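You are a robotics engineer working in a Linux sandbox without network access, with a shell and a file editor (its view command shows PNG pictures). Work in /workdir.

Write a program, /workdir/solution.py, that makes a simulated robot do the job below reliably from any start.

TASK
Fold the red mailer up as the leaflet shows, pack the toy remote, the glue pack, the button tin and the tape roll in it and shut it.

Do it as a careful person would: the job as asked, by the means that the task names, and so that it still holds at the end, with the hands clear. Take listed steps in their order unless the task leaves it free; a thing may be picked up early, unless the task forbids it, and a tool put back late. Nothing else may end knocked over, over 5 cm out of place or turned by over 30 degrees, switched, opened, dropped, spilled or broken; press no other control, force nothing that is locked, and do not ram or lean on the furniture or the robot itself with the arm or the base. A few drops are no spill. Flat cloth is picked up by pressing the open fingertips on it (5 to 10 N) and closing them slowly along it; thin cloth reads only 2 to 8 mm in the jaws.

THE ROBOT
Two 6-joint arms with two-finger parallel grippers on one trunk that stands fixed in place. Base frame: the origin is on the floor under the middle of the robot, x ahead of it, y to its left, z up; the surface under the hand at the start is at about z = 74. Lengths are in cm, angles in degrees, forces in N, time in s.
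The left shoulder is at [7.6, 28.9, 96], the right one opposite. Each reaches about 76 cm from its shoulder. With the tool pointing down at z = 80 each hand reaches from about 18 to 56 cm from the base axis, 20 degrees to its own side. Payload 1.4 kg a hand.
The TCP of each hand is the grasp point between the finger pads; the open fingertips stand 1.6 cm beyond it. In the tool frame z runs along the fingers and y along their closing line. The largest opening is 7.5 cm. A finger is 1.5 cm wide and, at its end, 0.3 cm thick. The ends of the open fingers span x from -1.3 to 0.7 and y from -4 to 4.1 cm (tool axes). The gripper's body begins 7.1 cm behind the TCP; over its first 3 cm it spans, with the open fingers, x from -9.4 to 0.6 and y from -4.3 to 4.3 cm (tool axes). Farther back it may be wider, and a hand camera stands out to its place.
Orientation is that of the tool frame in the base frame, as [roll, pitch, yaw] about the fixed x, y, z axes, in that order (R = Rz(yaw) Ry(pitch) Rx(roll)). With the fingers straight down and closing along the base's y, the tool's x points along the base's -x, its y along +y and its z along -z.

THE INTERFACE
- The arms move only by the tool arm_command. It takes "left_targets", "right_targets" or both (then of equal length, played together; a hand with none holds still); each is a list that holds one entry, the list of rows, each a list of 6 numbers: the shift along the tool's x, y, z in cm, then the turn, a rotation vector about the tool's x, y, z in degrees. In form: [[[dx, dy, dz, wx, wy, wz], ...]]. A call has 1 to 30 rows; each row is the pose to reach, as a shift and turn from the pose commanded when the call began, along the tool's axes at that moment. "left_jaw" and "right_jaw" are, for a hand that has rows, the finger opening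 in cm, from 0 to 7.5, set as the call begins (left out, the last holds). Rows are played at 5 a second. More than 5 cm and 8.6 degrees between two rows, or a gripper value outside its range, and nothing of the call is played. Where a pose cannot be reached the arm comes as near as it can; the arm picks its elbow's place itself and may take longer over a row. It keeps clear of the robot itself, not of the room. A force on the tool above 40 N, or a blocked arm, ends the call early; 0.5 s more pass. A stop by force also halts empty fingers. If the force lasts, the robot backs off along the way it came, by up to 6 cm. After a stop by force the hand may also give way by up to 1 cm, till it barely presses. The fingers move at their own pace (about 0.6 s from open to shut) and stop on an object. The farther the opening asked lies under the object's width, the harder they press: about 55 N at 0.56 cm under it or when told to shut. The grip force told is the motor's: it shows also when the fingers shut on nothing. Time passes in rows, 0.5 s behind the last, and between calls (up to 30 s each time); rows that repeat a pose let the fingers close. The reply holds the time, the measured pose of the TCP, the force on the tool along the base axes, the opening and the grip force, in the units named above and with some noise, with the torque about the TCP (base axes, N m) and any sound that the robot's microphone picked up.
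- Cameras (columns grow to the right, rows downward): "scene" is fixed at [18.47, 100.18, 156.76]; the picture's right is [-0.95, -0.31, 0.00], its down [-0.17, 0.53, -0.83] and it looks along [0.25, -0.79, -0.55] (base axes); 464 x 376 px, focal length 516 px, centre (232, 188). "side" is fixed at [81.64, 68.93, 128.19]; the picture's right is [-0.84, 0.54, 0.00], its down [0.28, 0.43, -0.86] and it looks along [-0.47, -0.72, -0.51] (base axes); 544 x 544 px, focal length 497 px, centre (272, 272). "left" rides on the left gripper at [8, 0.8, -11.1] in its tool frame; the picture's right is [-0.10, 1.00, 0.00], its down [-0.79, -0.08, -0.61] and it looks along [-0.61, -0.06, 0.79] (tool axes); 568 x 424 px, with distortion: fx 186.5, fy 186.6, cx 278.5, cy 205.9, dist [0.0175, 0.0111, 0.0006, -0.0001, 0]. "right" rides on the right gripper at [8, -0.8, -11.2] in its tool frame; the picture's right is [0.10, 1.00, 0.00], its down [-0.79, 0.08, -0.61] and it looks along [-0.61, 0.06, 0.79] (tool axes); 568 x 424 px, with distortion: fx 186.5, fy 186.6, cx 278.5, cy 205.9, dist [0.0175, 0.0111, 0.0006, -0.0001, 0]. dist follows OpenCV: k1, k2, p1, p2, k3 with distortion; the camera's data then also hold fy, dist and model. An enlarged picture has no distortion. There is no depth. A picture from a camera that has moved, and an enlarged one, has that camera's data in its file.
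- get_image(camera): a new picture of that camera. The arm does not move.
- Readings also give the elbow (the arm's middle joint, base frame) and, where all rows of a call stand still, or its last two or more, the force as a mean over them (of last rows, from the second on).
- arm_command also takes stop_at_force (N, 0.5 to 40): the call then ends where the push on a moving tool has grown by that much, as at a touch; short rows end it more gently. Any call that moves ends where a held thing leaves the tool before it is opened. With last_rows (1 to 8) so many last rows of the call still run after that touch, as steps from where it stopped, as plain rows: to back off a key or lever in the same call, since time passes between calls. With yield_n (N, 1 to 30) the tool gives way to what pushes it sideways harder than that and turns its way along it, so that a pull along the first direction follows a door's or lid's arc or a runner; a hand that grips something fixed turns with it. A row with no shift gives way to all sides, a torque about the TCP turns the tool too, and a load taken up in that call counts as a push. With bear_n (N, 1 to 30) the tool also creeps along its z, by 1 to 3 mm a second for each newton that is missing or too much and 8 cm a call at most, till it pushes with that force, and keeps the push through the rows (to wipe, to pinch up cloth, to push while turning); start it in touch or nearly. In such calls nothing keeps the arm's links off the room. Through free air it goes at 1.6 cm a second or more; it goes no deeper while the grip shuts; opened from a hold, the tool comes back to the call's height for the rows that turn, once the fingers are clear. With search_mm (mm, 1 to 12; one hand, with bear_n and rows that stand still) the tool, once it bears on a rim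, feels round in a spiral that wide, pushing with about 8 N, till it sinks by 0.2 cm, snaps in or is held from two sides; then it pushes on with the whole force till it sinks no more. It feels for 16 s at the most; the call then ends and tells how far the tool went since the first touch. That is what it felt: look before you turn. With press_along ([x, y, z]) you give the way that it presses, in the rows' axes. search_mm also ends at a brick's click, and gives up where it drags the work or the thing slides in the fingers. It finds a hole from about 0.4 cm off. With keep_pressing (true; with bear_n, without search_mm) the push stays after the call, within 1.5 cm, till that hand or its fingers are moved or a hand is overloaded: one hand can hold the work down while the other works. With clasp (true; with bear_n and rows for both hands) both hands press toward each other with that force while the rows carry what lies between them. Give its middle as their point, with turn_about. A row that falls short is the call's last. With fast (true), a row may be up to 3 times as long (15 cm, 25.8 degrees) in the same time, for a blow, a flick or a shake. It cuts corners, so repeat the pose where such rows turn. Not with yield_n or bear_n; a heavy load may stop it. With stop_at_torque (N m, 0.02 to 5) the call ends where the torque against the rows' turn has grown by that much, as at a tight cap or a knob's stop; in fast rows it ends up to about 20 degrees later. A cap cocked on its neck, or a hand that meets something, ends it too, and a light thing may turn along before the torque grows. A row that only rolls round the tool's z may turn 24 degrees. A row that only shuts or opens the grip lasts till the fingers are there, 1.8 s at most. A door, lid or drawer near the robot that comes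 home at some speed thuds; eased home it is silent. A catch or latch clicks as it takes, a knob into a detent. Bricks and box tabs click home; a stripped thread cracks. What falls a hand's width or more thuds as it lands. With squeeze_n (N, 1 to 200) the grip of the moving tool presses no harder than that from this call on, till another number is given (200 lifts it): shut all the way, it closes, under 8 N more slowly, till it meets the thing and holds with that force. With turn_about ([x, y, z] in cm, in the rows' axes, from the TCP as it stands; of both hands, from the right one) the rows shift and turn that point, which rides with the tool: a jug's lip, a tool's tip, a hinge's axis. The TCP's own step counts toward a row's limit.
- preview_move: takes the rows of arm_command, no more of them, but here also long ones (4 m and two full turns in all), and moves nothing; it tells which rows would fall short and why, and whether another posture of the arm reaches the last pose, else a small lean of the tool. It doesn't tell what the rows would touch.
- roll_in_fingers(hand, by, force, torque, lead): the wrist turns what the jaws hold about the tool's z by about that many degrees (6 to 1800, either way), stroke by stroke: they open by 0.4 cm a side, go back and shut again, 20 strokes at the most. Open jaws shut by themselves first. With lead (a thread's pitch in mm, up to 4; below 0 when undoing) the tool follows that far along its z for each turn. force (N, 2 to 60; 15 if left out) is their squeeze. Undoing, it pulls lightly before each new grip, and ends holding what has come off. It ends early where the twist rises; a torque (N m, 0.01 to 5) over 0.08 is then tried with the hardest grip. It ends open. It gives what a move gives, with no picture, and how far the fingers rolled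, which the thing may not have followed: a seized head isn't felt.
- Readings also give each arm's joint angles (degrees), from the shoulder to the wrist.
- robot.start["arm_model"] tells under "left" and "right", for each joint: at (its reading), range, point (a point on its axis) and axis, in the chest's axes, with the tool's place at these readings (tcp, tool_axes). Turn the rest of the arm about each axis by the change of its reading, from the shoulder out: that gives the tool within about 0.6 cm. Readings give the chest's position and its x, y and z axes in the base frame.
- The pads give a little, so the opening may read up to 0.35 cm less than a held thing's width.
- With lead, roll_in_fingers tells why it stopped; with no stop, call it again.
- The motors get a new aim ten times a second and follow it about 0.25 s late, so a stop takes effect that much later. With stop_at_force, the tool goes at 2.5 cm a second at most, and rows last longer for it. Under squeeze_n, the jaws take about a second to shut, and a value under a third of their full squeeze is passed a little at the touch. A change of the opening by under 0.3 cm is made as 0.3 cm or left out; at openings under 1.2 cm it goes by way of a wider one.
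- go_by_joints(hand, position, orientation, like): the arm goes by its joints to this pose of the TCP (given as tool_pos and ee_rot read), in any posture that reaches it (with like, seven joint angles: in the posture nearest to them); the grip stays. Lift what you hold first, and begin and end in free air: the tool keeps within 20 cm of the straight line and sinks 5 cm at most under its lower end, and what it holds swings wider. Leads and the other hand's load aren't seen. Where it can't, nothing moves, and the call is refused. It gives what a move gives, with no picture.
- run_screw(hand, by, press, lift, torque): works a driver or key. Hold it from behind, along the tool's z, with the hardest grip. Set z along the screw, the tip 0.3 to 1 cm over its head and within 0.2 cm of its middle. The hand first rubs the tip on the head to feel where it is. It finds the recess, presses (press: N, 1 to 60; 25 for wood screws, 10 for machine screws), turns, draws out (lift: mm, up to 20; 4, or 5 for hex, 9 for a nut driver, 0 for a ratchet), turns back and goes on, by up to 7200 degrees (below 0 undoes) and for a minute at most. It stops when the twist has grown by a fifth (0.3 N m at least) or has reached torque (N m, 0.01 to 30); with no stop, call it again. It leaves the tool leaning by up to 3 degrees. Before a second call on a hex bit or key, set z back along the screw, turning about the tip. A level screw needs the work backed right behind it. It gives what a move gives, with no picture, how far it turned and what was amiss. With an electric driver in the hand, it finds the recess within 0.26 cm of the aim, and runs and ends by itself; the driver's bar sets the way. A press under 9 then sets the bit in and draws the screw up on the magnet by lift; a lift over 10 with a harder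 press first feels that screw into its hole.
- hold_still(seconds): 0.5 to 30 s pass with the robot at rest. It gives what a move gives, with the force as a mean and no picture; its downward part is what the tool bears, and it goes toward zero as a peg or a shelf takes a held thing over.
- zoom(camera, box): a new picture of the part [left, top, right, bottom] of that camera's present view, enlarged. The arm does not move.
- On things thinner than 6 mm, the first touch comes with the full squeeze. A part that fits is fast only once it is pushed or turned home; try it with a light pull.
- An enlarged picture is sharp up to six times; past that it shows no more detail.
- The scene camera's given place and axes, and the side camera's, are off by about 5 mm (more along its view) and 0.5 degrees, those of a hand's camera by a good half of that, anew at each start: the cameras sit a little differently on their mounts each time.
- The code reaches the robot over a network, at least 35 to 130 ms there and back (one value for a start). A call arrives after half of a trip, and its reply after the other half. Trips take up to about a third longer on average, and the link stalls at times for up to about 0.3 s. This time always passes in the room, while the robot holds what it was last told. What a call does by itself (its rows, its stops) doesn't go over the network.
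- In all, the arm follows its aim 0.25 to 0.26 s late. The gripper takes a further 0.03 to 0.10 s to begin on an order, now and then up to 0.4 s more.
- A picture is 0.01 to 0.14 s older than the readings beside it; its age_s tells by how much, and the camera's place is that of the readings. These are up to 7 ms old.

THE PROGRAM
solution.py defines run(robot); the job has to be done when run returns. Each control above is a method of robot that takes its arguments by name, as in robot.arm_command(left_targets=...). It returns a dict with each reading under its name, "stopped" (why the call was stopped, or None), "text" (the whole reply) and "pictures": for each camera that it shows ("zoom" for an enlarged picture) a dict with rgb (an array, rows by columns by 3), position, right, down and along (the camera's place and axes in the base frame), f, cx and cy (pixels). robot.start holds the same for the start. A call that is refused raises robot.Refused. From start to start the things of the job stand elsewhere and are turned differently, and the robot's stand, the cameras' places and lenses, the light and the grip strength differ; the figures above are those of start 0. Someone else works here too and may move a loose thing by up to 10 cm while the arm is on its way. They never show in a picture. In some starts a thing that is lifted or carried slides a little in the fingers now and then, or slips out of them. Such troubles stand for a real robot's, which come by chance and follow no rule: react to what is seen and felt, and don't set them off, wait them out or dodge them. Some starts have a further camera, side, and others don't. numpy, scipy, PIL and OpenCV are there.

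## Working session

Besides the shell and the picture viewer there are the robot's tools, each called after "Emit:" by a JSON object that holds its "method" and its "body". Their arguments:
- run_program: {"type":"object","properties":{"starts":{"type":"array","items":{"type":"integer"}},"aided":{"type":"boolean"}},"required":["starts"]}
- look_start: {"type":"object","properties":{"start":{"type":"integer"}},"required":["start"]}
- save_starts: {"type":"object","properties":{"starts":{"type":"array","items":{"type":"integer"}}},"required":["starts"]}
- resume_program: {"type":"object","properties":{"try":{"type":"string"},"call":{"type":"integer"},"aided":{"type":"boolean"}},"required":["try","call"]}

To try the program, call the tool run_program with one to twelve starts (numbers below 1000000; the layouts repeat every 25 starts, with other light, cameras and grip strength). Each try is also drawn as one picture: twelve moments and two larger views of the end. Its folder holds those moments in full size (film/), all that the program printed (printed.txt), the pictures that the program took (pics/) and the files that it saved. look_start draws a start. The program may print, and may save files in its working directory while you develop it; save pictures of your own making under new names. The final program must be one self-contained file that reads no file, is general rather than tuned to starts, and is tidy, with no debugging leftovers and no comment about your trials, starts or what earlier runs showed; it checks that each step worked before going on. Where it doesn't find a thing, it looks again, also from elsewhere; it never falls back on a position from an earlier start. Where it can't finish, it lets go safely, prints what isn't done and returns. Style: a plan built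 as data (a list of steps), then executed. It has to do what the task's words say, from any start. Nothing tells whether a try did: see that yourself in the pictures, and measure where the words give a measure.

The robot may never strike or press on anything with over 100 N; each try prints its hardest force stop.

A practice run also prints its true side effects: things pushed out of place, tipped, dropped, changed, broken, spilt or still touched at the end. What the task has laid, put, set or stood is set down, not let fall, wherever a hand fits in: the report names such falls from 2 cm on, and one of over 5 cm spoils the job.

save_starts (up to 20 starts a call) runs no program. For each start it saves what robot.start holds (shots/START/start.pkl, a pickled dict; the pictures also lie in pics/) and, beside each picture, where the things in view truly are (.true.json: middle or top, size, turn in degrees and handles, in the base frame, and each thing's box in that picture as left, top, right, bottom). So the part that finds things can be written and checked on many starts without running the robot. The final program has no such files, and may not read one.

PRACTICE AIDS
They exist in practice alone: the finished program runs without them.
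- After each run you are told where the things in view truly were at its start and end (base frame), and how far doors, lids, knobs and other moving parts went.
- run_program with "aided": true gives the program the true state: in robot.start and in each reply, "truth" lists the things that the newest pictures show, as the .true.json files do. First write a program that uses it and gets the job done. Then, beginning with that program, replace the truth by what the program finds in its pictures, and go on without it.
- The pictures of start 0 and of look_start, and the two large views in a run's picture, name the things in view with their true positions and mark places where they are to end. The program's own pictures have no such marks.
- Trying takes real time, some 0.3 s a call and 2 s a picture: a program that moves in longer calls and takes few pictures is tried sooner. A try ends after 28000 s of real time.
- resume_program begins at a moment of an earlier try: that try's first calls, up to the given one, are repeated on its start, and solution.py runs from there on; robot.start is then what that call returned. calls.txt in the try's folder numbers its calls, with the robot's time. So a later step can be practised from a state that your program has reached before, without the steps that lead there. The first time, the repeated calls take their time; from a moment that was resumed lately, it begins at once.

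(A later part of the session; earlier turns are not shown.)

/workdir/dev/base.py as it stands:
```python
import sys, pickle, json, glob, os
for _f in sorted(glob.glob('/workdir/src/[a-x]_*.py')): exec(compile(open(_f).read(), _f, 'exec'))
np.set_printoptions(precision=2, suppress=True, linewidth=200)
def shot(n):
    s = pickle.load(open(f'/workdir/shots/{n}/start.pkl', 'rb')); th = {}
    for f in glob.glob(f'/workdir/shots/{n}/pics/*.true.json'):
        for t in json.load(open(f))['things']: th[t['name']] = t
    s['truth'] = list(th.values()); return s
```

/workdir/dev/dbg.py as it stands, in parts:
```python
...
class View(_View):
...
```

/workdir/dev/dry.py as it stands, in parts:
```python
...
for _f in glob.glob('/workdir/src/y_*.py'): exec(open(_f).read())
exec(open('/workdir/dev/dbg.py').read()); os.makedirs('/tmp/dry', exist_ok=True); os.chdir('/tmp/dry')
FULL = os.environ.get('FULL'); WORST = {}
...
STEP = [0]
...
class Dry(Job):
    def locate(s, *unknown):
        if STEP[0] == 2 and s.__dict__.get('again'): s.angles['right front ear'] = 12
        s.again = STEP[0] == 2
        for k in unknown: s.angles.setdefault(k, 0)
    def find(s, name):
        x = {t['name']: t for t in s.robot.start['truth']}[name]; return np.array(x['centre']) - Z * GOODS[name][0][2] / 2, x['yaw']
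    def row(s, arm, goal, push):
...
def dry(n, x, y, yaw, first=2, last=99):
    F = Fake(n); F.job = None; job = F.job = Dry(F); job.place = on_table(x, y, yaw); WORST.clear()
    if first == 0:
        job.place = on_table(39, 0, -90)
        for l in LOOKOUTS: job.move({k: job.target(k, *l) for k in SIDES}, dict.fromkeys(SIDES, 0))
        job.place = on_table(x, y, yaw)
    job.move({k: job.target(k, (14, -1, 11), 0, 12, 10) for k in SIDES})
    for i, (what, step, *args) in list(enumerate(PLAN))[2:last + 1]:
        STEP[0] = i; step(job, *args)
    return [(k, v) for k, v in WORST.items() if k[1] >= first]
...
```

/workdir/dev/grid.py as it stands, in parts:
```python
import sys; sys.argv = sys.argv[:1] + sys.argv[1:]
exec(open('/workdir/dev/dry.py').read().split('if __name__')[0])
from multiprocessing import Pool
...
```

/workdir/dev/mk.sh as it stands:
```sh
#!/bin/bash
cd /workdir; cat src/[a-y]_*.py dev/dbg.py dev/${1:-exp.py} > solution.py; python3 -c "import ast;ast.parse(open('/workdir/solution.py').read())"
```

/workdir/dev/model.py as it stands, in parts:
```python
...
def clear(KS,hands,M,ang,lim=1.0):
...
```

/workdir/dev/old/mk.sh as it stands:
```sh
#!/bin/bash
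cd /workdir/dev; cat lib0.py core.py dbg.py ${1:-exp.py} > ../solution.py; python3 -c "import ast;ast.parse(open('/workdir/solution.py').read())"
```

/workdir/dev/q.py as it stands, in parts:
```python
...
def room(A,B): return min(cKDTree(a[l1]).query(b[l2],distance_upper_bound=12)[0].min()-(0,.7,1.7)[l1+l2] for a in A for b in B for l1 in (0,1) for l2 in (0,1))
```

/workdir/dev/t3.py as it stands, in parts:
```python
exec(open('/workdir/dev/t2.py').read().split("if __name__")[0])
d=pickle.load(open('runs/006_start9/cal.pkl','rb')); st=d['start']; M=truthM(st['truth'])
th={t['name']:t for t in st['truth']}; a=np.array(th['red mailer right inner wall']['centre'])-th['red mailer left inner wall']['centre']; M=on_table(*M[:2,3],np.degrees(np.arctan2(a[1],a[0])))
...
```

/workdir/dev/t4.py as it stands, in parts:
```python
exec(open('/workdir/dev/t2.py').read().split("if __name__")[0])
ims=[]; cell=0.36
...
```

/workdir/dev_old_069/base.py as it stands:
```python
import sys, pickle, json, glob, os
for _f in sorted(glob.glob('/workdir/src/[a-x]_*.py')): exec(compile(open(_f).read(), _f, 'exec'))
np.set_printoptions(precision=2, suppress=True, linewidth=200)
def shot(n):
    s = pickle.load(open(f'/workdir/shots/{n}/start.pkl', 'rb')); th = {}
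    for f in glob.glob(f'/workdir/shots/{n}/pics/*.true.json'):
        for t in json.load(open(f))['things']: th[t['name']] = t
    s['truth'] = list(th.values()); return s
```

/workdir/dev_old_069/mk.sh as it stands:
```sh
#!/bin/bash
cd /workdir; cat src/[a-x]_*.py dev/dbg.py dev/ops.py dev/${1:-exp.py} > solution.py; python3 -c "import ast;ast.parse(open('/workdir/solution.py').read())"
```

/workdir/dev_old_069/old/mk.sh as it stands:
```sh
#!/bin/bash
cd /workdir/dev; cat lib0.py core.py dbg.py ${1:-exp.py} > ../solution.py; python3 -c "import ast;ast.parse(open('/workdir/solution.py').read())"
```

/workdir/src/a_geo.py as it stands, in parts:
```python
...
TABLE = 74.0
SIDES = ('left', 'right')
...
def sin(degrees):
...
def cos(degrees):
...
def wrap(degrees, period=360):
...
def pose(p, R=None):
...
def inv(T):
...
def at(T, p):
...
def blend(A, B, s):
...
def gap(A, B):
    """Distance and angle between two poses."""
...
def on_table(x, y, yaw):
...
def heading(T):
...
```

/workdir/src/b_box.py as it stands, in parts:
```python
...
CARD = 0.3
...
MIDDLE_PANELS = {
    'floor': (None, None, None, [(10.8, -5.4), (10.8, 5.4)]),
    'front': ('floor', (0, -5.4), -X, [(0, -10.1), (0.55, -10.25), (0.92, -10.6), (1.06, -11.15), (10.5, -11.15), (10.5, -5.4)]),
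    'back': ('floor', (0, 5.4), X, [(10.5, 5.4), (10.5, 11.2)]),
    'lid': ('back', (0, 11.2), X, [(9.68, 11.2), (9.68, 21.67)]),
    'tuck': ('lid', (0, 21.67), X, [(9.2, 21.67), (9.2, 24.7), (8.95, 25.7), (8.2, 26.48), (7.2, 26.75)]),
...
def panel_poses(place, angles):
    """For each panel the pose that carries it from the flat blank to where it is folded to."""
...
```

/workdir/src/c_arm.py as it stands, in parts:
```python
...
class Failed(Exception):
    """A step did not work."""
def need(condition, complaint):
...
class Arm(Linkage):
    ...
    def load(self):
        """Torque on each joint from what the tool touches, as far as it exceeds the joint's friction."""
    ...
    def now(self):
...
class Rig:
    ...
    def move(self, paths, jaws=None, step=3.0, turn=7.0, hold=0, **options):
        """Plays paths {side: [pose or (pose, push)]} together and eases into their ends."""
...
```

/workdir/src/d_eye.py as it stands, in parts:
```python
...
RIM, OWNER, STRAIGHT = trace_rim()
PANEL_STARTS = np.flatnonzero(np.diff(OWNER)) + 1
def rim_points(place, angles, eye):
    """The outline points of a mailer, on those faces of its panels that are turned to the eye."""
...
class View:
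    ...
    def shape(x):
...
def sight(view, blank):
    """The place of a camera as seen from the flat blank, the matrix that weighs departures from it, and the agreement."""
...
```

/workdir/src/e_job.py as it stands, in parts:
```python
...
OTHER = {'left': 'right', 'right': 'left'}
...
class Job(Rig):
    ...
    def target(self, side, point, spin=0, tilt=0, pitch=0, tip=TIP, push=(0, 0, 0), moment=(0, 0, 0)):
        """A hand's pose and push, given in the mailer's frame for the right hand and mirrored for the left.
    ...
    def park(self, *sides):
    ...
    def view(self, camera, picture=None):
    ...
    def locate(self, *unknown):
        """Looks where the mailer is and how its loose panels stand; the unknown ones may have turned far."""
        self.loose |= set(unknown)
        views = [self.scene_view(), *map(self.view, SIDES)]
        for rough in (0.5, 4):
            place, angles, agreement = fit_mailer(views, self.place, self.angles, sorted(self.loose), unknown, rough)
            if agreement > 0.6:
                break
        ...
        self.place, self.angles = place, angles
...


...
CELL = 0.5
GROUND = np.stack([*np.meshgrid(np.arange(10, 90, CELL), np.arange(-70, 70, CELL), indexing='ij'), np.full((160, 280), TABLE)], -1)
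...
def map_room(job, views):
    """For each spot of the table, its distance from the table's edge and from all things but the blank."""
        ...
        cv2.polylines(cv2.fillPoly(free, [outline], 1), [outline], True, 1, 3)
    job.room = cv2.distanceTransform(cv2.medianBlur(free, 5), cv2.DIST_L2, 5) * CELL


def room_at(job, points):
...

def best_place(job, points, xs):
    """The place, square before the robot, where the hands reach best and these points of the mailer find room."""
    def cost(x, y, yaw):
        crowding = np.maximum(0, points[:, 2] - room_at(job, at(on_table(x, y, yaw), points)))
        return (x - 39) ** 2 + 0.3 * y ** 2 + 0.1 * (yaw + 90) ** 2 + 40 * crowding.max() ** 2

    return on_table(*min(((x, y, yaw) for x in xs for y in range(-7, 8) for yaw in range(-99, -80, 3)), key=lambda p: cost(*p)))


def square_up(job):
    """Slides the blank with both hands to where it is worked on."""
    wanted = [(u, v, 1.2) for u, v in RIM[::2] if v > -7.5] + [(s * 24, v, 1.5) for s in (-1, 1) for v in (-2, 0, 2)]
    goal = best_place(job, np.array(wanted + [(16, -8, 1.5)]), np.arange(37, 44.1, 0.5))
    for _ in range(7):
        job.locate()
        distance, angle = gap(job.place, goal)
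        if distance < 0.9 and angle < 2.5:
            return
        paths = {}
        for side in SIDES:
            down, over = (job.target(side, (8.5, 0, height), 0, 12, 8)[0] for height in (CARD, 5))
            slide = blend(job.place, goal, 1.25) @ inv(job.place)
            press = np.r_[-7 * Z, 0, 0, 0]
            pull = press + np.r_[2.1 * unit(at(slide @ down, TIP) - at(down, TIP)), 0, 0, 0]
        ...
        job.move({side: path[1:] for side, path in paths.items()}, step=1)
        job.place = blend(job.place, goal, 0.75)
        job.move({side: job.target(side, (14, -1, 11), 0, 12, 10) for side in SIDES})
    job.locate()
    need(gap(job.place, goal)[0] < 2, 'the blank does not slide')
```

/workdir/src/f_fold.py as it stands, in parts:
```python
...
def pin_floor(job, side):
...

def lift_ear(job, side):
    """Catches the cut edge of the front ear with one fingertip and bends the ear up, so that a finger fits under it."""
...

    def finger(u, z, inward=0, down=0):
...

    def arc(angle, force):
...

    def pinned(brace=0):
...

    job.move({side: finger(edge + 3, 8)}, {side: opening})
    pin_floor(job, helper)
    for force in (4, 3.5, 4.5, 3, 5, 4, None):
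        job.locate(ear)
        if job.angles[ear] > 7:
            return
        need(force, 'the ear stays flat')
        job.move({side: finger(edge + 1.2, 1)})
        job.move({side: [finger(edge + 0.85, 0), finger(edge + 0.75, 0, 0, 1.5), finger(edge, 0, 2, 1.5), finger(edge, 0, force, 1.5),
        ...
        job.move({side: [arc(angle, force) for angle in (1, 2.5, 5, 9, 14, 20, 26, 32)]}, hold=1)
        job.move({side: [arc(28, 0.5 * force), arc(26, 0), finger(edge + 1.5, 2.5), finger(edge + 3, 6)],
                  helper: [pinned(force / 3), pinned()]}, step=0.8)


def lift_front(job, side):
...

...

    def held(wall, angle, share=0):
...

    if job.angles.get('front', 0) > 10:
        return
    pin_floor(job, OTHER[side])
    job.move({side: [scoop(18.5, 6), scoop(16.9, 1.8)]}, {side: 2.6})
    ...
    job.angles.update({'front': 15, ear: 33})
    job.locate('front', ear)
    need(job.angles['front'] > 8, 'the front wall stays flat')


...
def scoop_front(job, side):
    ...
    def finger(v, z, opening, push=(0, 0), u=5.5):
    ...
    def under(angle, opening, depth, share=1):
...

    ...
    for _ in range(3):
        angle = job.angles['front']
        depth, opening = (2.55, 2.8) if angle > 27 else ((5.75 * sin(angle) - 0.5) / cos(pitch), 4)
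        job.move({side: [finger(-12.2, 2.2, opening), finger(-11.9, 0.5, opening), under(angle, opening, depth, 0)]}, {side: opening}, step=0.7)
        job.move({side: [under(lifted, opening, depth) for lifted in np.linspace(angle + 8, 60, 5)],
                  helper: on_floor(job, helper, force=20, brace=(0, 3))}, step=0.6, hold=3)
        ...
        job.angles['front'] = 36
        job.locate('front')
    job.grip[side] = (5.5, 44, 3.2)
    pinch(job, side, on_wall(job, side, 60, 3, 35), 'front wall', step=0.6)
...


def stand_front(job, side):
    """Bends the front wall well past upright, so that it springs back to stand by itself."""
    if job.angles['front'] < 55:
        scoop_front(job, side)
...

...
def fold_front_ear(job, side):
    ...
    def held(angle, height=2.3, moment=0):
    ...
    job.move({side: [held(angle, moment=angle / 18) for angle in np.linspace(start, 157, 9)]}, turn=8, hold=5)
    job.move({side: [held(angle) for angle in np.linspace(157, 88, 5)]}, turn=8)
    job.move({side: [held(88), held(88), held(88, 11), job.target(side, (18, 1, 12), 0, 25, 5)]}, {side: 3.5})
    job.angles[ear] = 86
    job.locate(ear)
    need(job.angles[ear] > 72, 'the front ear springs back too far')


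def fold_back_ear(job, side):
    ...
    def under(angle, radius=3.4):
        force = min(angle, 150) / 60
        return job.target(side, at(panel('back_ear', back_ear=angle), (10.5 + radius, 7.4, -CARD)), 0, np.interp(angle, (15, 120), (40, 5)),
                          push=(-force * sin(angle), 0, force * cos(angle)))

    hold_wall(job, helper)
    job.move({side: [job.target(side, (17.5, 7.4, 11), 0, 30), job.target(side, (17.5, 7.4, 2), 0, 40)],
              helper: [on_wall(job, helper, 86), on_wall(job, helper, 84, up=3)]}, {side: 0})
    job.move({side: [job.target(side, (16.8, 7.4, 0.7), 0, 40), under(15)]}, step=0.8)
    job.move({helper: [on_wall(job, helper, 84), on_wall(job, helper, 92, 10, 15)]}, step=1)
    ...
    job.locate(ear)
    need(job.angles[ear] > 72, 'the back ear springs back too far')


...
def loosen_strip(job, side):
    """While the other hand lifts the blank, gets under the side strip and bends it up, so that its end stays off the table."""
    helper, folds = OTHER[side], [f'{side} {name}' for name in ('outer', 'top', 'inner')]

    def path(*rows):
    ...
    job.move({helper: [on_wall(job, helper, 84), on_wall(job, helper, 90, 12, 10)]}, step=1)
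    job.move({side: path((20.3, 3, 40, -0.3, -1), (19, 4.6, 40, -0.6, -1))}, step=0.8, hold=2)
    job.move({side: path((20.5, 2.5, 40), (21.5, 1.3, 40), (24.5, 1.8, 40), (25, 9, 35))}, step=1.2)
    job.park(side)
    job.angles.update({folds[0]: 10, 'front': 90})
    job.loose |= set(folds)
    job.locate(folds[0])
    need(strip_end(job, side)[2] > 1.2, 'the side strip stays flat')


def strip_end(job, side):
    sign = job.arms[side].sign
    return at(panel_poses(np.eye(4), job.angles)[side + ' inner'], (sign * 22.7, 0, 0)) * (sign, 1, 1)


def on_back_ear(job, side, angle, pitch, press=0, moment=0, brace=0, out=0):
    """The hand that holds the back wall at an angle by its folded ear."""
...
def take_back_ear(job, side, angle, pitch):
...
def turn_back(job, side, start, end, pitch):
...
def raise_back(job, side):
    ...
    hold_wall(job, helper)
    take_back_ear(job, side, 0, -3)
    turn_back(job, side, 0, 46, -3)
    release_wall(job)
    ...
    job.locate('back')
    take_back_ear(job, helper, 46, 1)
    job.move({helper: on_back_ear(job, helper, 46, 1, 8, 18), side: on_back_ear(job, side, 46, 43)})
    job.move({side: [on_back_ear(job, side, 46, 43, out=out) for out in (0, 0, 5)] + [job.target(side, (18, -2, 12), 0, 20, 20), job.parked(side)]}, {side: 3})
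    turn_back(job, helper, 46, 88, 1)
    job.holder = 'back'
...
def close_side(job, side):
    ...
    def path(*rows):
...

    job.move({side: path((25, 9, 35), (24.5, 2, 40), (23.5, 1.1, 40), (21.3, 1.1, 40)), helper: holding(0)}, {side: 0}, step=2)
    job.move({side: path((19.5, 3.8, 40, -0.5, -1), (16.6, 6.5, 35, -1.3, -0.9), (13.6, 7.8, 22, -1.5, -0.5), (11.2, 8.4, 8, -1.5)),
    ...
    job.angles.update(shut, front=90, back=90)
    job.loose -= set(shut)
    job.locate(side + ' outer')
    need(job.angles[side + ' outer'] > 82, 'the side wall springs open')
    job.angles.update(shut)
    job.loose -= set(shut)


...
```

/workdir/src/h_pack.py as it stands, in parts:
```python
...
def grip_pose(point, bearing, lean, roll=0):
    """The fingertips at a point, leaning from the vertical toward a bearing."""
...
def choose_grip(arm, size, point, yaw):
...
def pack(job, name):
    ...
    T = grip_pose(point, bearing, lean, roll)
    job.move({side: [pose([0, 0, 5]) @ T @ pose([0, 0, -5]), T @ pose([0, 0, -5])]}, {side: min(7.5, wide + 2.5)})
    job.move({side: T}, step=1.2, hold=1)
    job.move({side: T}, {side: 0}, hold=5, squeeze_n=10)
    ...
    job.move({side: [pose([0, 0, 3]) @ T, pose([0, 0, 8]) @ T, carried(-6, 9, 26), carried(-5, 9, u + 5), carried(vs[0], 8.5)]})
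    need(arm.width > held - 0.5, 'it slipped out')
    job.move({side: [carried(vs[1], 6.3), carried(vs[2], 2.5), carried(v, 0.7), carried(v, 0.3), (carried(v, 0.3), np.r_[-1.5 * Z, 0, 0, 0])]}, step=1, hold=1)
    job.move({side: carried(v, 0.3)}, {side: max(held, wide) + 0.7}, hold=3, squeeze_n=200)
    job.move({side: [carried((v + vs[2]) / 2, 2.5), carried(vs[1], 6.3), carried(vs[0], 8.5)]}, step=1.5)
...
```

```bash
cd /workdir; python3 - <<'E'
import re
def sub(path, pairs):
    s=open(path).read()
    for a,b in pairs:
        assert s.count(a)==1,(path,a,s.count(a)); s=s.replace(a,b)
    open(path,'w').write(s)
sub('src/e_job.py',[
("        self.loose |= set(unknown)\n", "        self.loose |= set(unknown) & set(MIDDLE_PANELS)\n"),
("""    job.room = cv2.distanceTransform(cv2.medianBlur(free, 5), cv2.DIST_L2, 5) * CELL
""","""    x, y = GROUND[..., 0], GROUND[..., 1]
    votes = np.sign(wood - other) * (x < 42) * (abs(y) < 35)
    edge, slope = max(((edge, slope) for edge in np.arange(12, 42, CELL / 2) for slope in np.arange(-0.1, 0.101, 0.01)),
                      key=lambda line: votes[x > line[0] + line[1] * y].sum())
    job.room = cv2.distanceTransform(cv2.medianBlur(free, 5) * (x > edge + slope * y), cv2.DIST_L2, 5) * CELL
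"""),
("""def best_place(job, points, xs):
    \"\"\"The place, square before the robot, where the hands reach best and these points of the mailer find room.\"\"\"
    def cost(x, y, yaw):
        crowding = np.maximum(0, points[:, 2] - room_at(job, at(on_table(x, y, yaw), points)))
        return (x - 39) ** 2 + 0.3 * y ** 2 + 0.1 * (yaw + 90) ** 2 + 40 * crowding.max() ** 2

    return on_table(*min(((x, y, yaw) for x in xs for y in range(-7, 8) for yaw in range(-99, -80, 3)), key=lambda p: cost(*p)))
""","""def best_place(job):
    \"\"\"The place, square before the robot, where both hands reach all of the blank and it has most room.\"\"\"
    points = np.array([(u, v, 1.5) for u, v in RIM[::2] if v > -5.6] + [(s * 24, v, 1.5) for s in (-1, 1) for v in (-2, 0, 2)])

    def cost(x, y, yaw):
        crowding = np.maximum(0, points[:, 2] - room_at(job, at(on_table(x, y, yaw), points)))
        return (x - 39.5) ** 2 + 0.2 * y ** 2 + 0.3 * (yaw + 90) ** 2 + 30 * crowding.max() ** 2 + (crowding ** 2).sum()

    places = [(x, y, yaw) for x in np.arange(37.5, 43, 0.5) for y in range(-6, 7) for yaw in (-94, -92, -90, -88)
              if abs(y) + 1.7 * abs(x - 39.2) < 6.6]
    return on_table(*min(places, key=lambda place: cost(*place)))
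"""),
("""    wanted = [(u, v, 1.2) for u, v in RIM[::2] if v > -7.5] + [(s * 24, v, 1.5) for s in (-1, 1) for v in (-2, 0, 2)]
    goal = best_place(job, np.array(wanted + [(16, -8, 1.5)]), np.arange(37, 44.1, 0.5))
    for _ in range(7):
        job.locate()
        distance, angle = gap(job.place, goal)
        if distance < 0.9 and angle < 2.5:
            return
        paths = {}
        for side in SIDES:
            down, over = (job.target(side, (8.5, 0, height), 0, 12, 8)[0] for height in (CARD, 5))
            slide = blend(job.place, goal, 1.25) @ inv(job.place)
""","""    goal = best_place(job)
    for _ in range(7):
        job.locate()
        distance, angle = gap(job.place, goal)
        if distance < 0.6 and angle < 1.8:
            return
        paths, slide = {}, blend(job.place, goal, 1.15) @ inv(job.place)
        for side, arm in job.arms.items():
            v = np.clip(arm.sign * wrap(-90 - heading(job.place)) / 6, -4, 4)
            down, over = (job.target(side, (15, v, height), 0, 10, 5)[0] for height in (CARD, 5))
"""),
("        job.move({side: job.target(side, (14, -1, 11), 0, 12, 10) for side in SIDES})\n","        job.move({side: job.target(side, (17, 0, 11), 0, 12, 10) for side in SIDES})\n"),
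("blend(job.place, goal, 0.75)","blend(job.place, goal, 0.9)"),
("""    need(gap(job.place, goal)[0] < 2, 'the blank does not slide')""","""    need((np.array(gap(job.place, goal)) < (1.5, 5)).all(), 'the blank does not slide')"""),
])
sub('src/f_fold.py',[
("""def lift_ear(job, side):""","""def overhangs(job):
    \"\"\"Whether the front wall reaches over the table's edge, where a finger gets under it as it lies.\"\"\"
    return not room_at(job, at(job.place, [(u, -9.2, 0) for u in (-5, 0, 5)])).any()


def lift_ear(job, side):"""),
("""    job.move({side: finger(edge + 3, 8)}, {side: opening})
    pin_floor(job, helper)
    for force in (4, 3.5, 4.5, 3, 5, 4, None):
        job.locate(ear)
        if job.angles[ear] > 7:
            return
        need(force, 'the ear stays flat')
""","""    if overhangs(job):
        return
    job.move({side: finger(edge + 3, 8)}, {side: opening})
    pin_floor(job, helper)
    for force in (4, 3.5, 4.5, 3, 5, 4):
        job.locate()
"""),
("""        job.move({side: [arc(28, 0.5 * force), arc(26, 0), finger(edge + 1.5, 2.5), finger(edge + 3, 6)],
                  helper: [pinned(force / 3), pinned()]}, step=0.8)
""","""        job.angles[ear] = 16
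        job.locate(ear)
        job.move({side: [arc(28, 0.5 * force), arc(26, 0), finger(edge + 1.5, 2.5), finger(edge + 3, 6)],
                  helper: [pinned(force / 3), pinned()]}, step=0.8)
        job.angles[ear] = 10 if job.angles[ear] > 22 else 0
        if job.angles[ear]:
            return
    raise Failed('the ear stays flat')
"""),
("""    if job.angles.get('front', 0) > 10:
        return
""","""    if job.angles.get('front', 0) > 10 or overhangs(job):
        return
"""),
("    job.locate('front', ear)\n","    job.locate('front')\n"),
("""        angle = job.angles['front']
        depth, opening = (2.55, 2.8) if angle > 27 else ((5.75 * sin(angle) - 0.5) / cos(pitch), 4)
        job.move({side: [finger(-12.2, 2.2, opening), finger(-11.9, 0.5, opening), under(angle, opening, depth, 0)]}, {side: opening}, step=0.7)
""","""        angle = job.angles.get('front', 0)
        depth, opening = (2.55, 2.8) if angle > 27 else (1.3 if overhangs(job) else (5.75 * sin(angle) - 0.5) / cos(pitch), 4)
        low = min(0.5, 5.75 * sin(angle) - depth * cos(pitch))
        job.move({side: [finger(-12.2, 2.2, opening), finger(-11.9, low, opening), under(angle, opening, depth, 0)]}, {side: opening}, step=0.7)
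"""),
("""np.linspace(angle + 8, 60, 5)],""","""np.linspace(angle + 8, 60 if angle > 27 else 68, 5)],"""),
("    if job.angles['front'] < 55:","    if job.angles.get('front', 0) < 55:"),
("""    job.move({side: [held(angle) for angle in np.linspace(157, 88, 5)]}, turn=8)
""","""    kept = job.arms[side].width > 0.1
    job.move({side: [held(angle) for angle in np.linspace(157, 88, 5)]}, turn=8)
"""),
("""    need(job.angles[ear] > 72, 'the front ear springs back too far')
""","""    need(kept and job.angles[ear] > 55, 'the front ear springs back too far')
    job.angles[ear] = 86
"""),
("""    need(job.angles[ear] > 72, 'the back ear springs back too far')
""","""    need(job.angles[ear] > 55, 'the back ear springs back too far')
    job.angles[ear] = 87
"""),
("np.interp(angle, (15, 120), (40, 5)),\n                          push=","np.interp(angle, (15, 120), (40, 5)), 8,\n                          push="),
("[job.target(side, (17.5, 7.4, 11), 0, 30), job.target(side, (17.5, 7.4, 2), 0, 40)]","[job.target(side, (17.5, 7.4, 11), 0, 30, 8), job.target(side, (17.5, 7.4, 2), 0, 40, 8)]"),
("job.target(side, (16.8, 7.4, 0.7), 0, 40)","job.target(side, (16.8, 7.4, 0.7), 0, 40, 8)"),
("    helper, folds = OTHER[side], [f'{side} {name}' for name in ('outer', 'top', 'inner')]\n","    helper, outer = OTHER[side], side + ' outer'\n"),
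("""    job.move({side: path((20.3, 3, 40, -0.3, -1), (19, 4.6, 40, -0.6, -1))}, step=0.8, hold=2)
    job.move({side: path((20.5, 2.5, 40), (21.5, 1.3, 40), (24.5, 1.8, 40), (25, 9, 35))}, step=1.2)
    job.park(side)
    job.angles.update({folds[0]: 10, 'front': 90})
    job.loose |= set(folds)
    job.locate(folds[0])
    need(strip_end(job, side)[2] > 1.2, 'the side strip stays flat')


def strip_end(job, side):
    sign = job.arms[side].sign
    return at(panel_poses(np.eye(4), job.angles)[side + ' inner'], (sign * 22.7, 0, 0)) * (sign, 1, 1)
""","""    job.move({side: path((20.3, 3, 40, -0.3, -1), (19, 4.6, 40, -0.6, -1), (18.3, 5.3, 40, -0.8, -1))}, step=0.8, hold=2)
    job.angles.update({'front': 90, outer: 18, side + ' top': 24, side + ' inner': 14})
    job.locate(outer)
    lifted = job.angles[outer] > 2
    job.move({side: path((19, 4, 40), (20.5, 2.2, 40), (21.5, 1.1, 40), (24.5, 1.6, 40), (25, 9, 35))}, step=1.2)
    job.park(side)
    job.angles.update({outer: 5 * lifted, side + ' top': 7 * lifted, side + ' inner': 0})
    need(lifted, 'the side strip stays flat')
"""),
("path((25, 9, 35), (24.5, 2, 40), (23.5, 1.1, 40), (21.3, 1.1, 40))","path((25, 9, 35), (24.3, 2, 40), (23.4, 0.7, 40), (21.3, 0.7, 40))"),
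("""    take_back_ear(job, side, 0, -3)
    turn_back(job, side, 0, 46, -3)""","""    take_back_ear(job, side, 0, 2)
    turn_back(job, side, 0, 41, 2)"""),
("""    take_back_ear(job, helper, 46, 1)
    job.move({helper: on_back_ear(job, helper, 46, 1, 8, 18), side: on_back_ear(job, side, 46, 43)})
    job.move({side: [on_back_ear(job, side, 46, 43, out=out)""","""    take_back_ear(job, helper, 41, -4)
    job.move({helper: on_back_ear(job, helper, 41, -4, 8, 17), side: on_back_ear(job, side, 41, 43)})
    job.move({side: [on_back_ear(job, side, 41, 43, out=out)"""),
("turn_back(job, helper, 46, 88, 1)","turn_back(job, helper, 41, 88, -4)"),
("    job.loose -= set(shut)\n    job.locate(side + ' outer')","    job.locate(side + ' outer')"),
("    job.angles.update(shut)\n    job.loose -= set(shut)\n","    job.angles.update(shut)\n"),
])
E
grep -n "job.angles\[ear\]\|job.angles\[wing\]" src/*.py | cut -c1-140; sed -n 1,25p dev/t2.py | cut -c1-200
```

```text
src/f_fold.py:68:        job.angles[ear] = 16
src/f_fold.py:72:        job.angles[ear] = 10 if job.angles[ear] > 22 else 0
src/f_fold.py:73:        if job.angles[ear]:
src/f_fold.py:195:    start = job.angles[ear] + 11
src/f_fold.py:203:    job.angles[ear] = 86
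src/f_fold.py:205:    need(kept and job.angles[ear] > 55, 'the front ear springs back too far')
src/f_fold.py:206:    job.angles[ear] = 86
src/f_fold.py:228:    need(job.angles[ear] > 55, 'the back ear springs back too far')
src/f_fold.py:229:    job.angles[ear] = 87
src/i_shut.py:27:    job.angles[wing] = 100
src/i_shut.py:29:    need(job.angles[wing] > 90, 'the wing springs back too far')
exec(open('/workdir/dev/base.py').read()); import time
from PIL import Image
def truthM(t):
    th={x['name']:x for x in t}; m=th['red mailer']; return on_table(*m['centre'][:2],m['yaw'])
def overlay(v,M,ang,place=None,reach=0.3):
    place=v.place if place is None else place
    P=rim_points(M,ang,place[:3,3]); im=np.clip(v.colour,0,255).astype(np.uint8).copy(); idx,t,n,allv=v.edges(P,place,reach); px=v.project(P,place)[0]
    r=dict(zip(idx,v.misfit(P,place,(idx,t,n,allv))))
    for i in allv: cv2.circle(im,tuple(((px[i]-.5)*8).astype(int).tolist()),8,(0,255,0) if abs(r.get(i,9))<0.25 else (0,0,255),-1,cv2.LINE_AA,3)
    return im
def tile(ims,cols,scale=1,out='/tmp/a.png'):
    ims=[cv2.resize(i,(int(568*scale),int(424*scale)),interpolation=cv2.INTER_AREA) for i in ims]
    while len(ims)%cols: ims.append(ims[0]*0)
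    Image.fromarray(np.vstack([np.hstack(ims[i:i+cols]) for i in range(0,len(ims),cols)])).save(out)
if __name__=='__main__':
  for n in range(25):
    s=shot(n); t=time.time(); V=[View(k,s['pictures'][k],camera_pose(s['pictures'][k])) for k in ('scene','left','right')]
    M0=find_blank(V); t1=time.time(); M,_,ag=fit_mailer(V[:1],M0,{}); t2=time.time(); T=truthM(s['truth'])
    S=[sight(v,T) for v in V]
    print(n,'%.1f %.1f'%gap(M0,T),'| %.1f %.1f'%gap(M,T),'ag %.2f'%ag,'|',*['%.1f %.1f ag %.2f |'%(*gap(v.place,x[0]),x[2]) for v,x in zip(V,S)],'t %.1f %.1f %.1f'%(t1-t,t2-t1,time.time()-t2))
```

```bash
cd /workdir; python3 - <<'E'
def sub(path, pairs):
    s=open(path).read()
    for a,b in pairs:
        assert s.count(a)==1,(path,a,s.count(a)); s=s.replace(a,b)
    open(path,'w').write(s)
sub('src/h_pack.py',[
("""    job.move({side: [pose([0, 0, 5]) @ T @ pose([0, 0, -5]), T @ pose([0, 0, -5])]}, {side: min(7.5, wide + 2.5)})
""","""    job.move({side: [pose([0, 0, 5]) @ T @ pose([0, 0, -5]), T @ pose([0, 0, -5])]}, {side: 7.5}, hold=1)
    foot, yaw = job.find(name, side)
    point = foot + 0.75 * Z
    bearing, lean, roll, across = choose_grip(arm, size, point, yaw)
    T = grip_pose(point, bearing, lean, roll)
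    job.move({side: T @ pose([0, 0, -5])}, {side: min(7.5, wide + 2.5)})
"""),
("""    need(arm.width > held - 0.5, 'it slipped out')
""","""    need(arm.width > held - 0.5, 'it slipped out')
    job.find(name, side)
"""),
])
sub('dev/dbg.py',[
("""    def find(s, name):
""","""    def keep(s, tag, name):
        pickle.dump(dict(views=s.seen, name=name, things=s.things, gauge=s.gauge, place=s.place, angles=s.angles, arms={k: (a.now(), a.width, a.q) for k, a in s.arms.items()}), open('%s%03d.pkl' % (tag, s.calls), 'wb'))
    def find(s, name, side=None):
        s.seen = []
        if side: s.view(side); s.keep('h', name)
        elif name in ('toy remote', 'button tin'):
            for point, lean in (((40, 30, TABLE + 18), 10), ((44, 44, TABLE + 18), 32)):
                s.move({k: grip_pose(np.multiply(point, (1, -a.sign, 1)), 0, lean) for k, a in s.arms.items()}, dict.fromkeys(SIDES, 0), hold=1)
                for k in SIDES: s.view(k)
            s.view('scene'); s.keep('g', name); s.park(*SIDES)
"""),
])
sub('dev/dry.py',[("    def find(s, name):","    def find(s, name, side=None):"),
("""        if STEP[0] == 2 and s.__dict__.get('again'): s.angles['right front ear'] = 12
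        s.again = STEP[0] == 2
""","""        if STEP[0] == 2 and unknown: s.angles['right front ear'] = 30
"""),
("job.place = on_table(x, y, yaw); WORST.clear()","job.place = on_table(x, y, yaw); job.room = np.ones((160, 280), np.float32) * (GROUND[..., 0] > float(os.environ.get('EDGE', 0))); WORST.clear()")])
E
python3 dev/grid.py -90 37.5,39,41,42.5 -6,-3,0,3,6; EDGE=35 FULL=1 python3 dev/dry.py 7 42 0 -90 2 15 | cut -c1-150
cat > dev/t5.py <<'E'
exec(open('/workdir/dev/t2.py').read().split("if __name__")[0])
ims=[]
for r in sys.argv[1:]:
    d=pickle.load(open(r+'/cal.pkl','rb'))
    class J: pass
    job=J(); job.place=d['place']; V=[View(*v) for v in d['views'] if v[1]['rgb'].shape[0]>0][-23:]
    for v in V: v.place=job.place@sight(v,job.place)[0]
    t=time.time(); map_room(job,V); t1=time.time(); B=best_place(job); print(r,len(V),B[:2,3],heading(B),'%.1f %.1f'%(t1-t,time.time()-t1))
    im=np.clip(job.room*40,0,160).astype(np.uint8)+(job.room>0).astype(np.uint8)*60; im=cv2.cvtColor(cv2.resize(im[::-1,::-1],None,fx=2,fy=2,interpolation=0),cv2.COLOR_GRAY2RGB)
    px=lambda P: np.round(np.stack([(70-P[:,1])*4,(90-P[:,0])*4],-1)).astype(np.int32)
    for o in np.split(px(rim_points(B,{},99*Z)),PANEL_STARTS): cv2.polylines(im,[o],True,(255,0,0),1)
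    cv2.putText(im,r[-7:],(2,20),0,0.7,(255,255,0),2); ims.append(im)
c=3
while len(ims)%c: ims.append(ims[0]*0)
Image.fromarray(np.vstack([np.hstack(ims[i:i+c]) for i in range(0,len(ims),c)])).save('/tmp/a.png')
E
python3 dev/t5.py runs/070_start{0,3,9}
```

```text
(37.5, -6.0, -90.0) I4:-1 I5:-1
(37.5, -3.0, -90.0) B4:-0.3
(37.5, 0.0, -90.0) B4:-0.2
(37.5, 3.0, -90.0) B4:-0.2
(37.5, 6.0, -90.0) B4:-0.2
(39.0, -6.0, -90.0) I5:1
(39.0, -3.0, -90.0) 
(39.0, 0.0, -90.0) 
(39.0, 3.0, -90.0) 
(39.0, 6.0, -90.0) 
(41.0, -6.0, -90.0) I11:-4
(41.0, -3.0, -90.0) 
(41.0, 0.0, -90.0) 
(41.0, 3.0, -90.0) 
(41.0, 6.0, -90.0) I11:-1 I22:1
(42.5, -6.0, -90.0) I11:-14
(42.5, -3.0, -90.0) I11:-4
(42.5, 0.0, -90.0) 
(42.5, 3.0, -90.0) I11:-1 I22:0
(42.5, 6.0, -90.0) I11:-11 I22:-8
TABLE 4 pin_floor:2<scoop_front:12<stand_front:3<dry:8<<module>:73 0.7 left f+
TABLE 4 scoop_front:18<stand_front:3<dry:8<<module>:73 0.2 right f+
TABLE 4 scoop_front:19<stand_front:3<dry:8<<module>:73 0.6 right f+
ARMS 8 fold_front_ear:14<dry:8<<module>:73 2.4 hands
ARMS 8 fold_front_ear:16<dry:8<<module>:73 2.3 hands
BOX 13 leave_back:5<dry:8<<module>:73 0.6 left body left wing tip [-10.5   3.    2.9]
BOX 13 leave_back:6<dry:8<<module>:73 0.6 left body left wing tip [-10.5   3.    2.9]
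runs/070_start0 23 [39. -6.] -90.0 0.3 0.0
runs/070_start3 23 [39.5  0. ] -90.0 0.3 0.0
runs/070_start9 23 [40.  1.] -90.0 0.3 0.0
```

View /tmp/a.png

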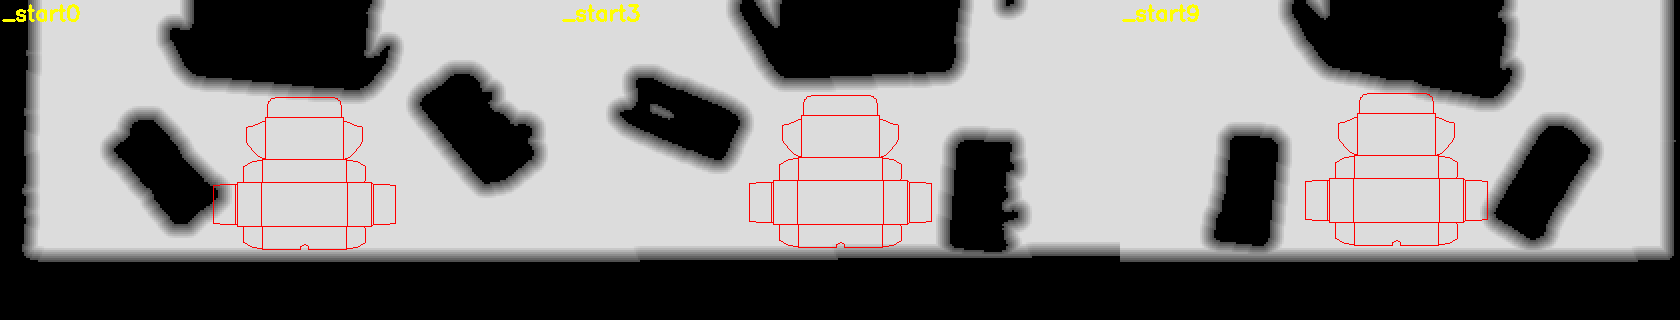

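```bash
cd /workdir; bash dev/mk.sh; cat > dev/lg.sh <<'E'
#!/bin/bash
# lg.sh run start [from-step [to-step]] : compact log
f=/workdir/runs/$1_start$2/log.txt
awk -v a=${3:-0} -v b=${4:-99} '/^== [0-9]/{n=$2} n>=a && n<=b' $f | sed 's/<[a-z_]*:[0-9]*//g; s/, / /g; s/-0\.0\b/0/g; s/\b0\.0\b/0/g; s/\b0\././g' | cut -c1-${W:-170}
E
chmod +x dev/lg.sh
```

```text
(no output)
```

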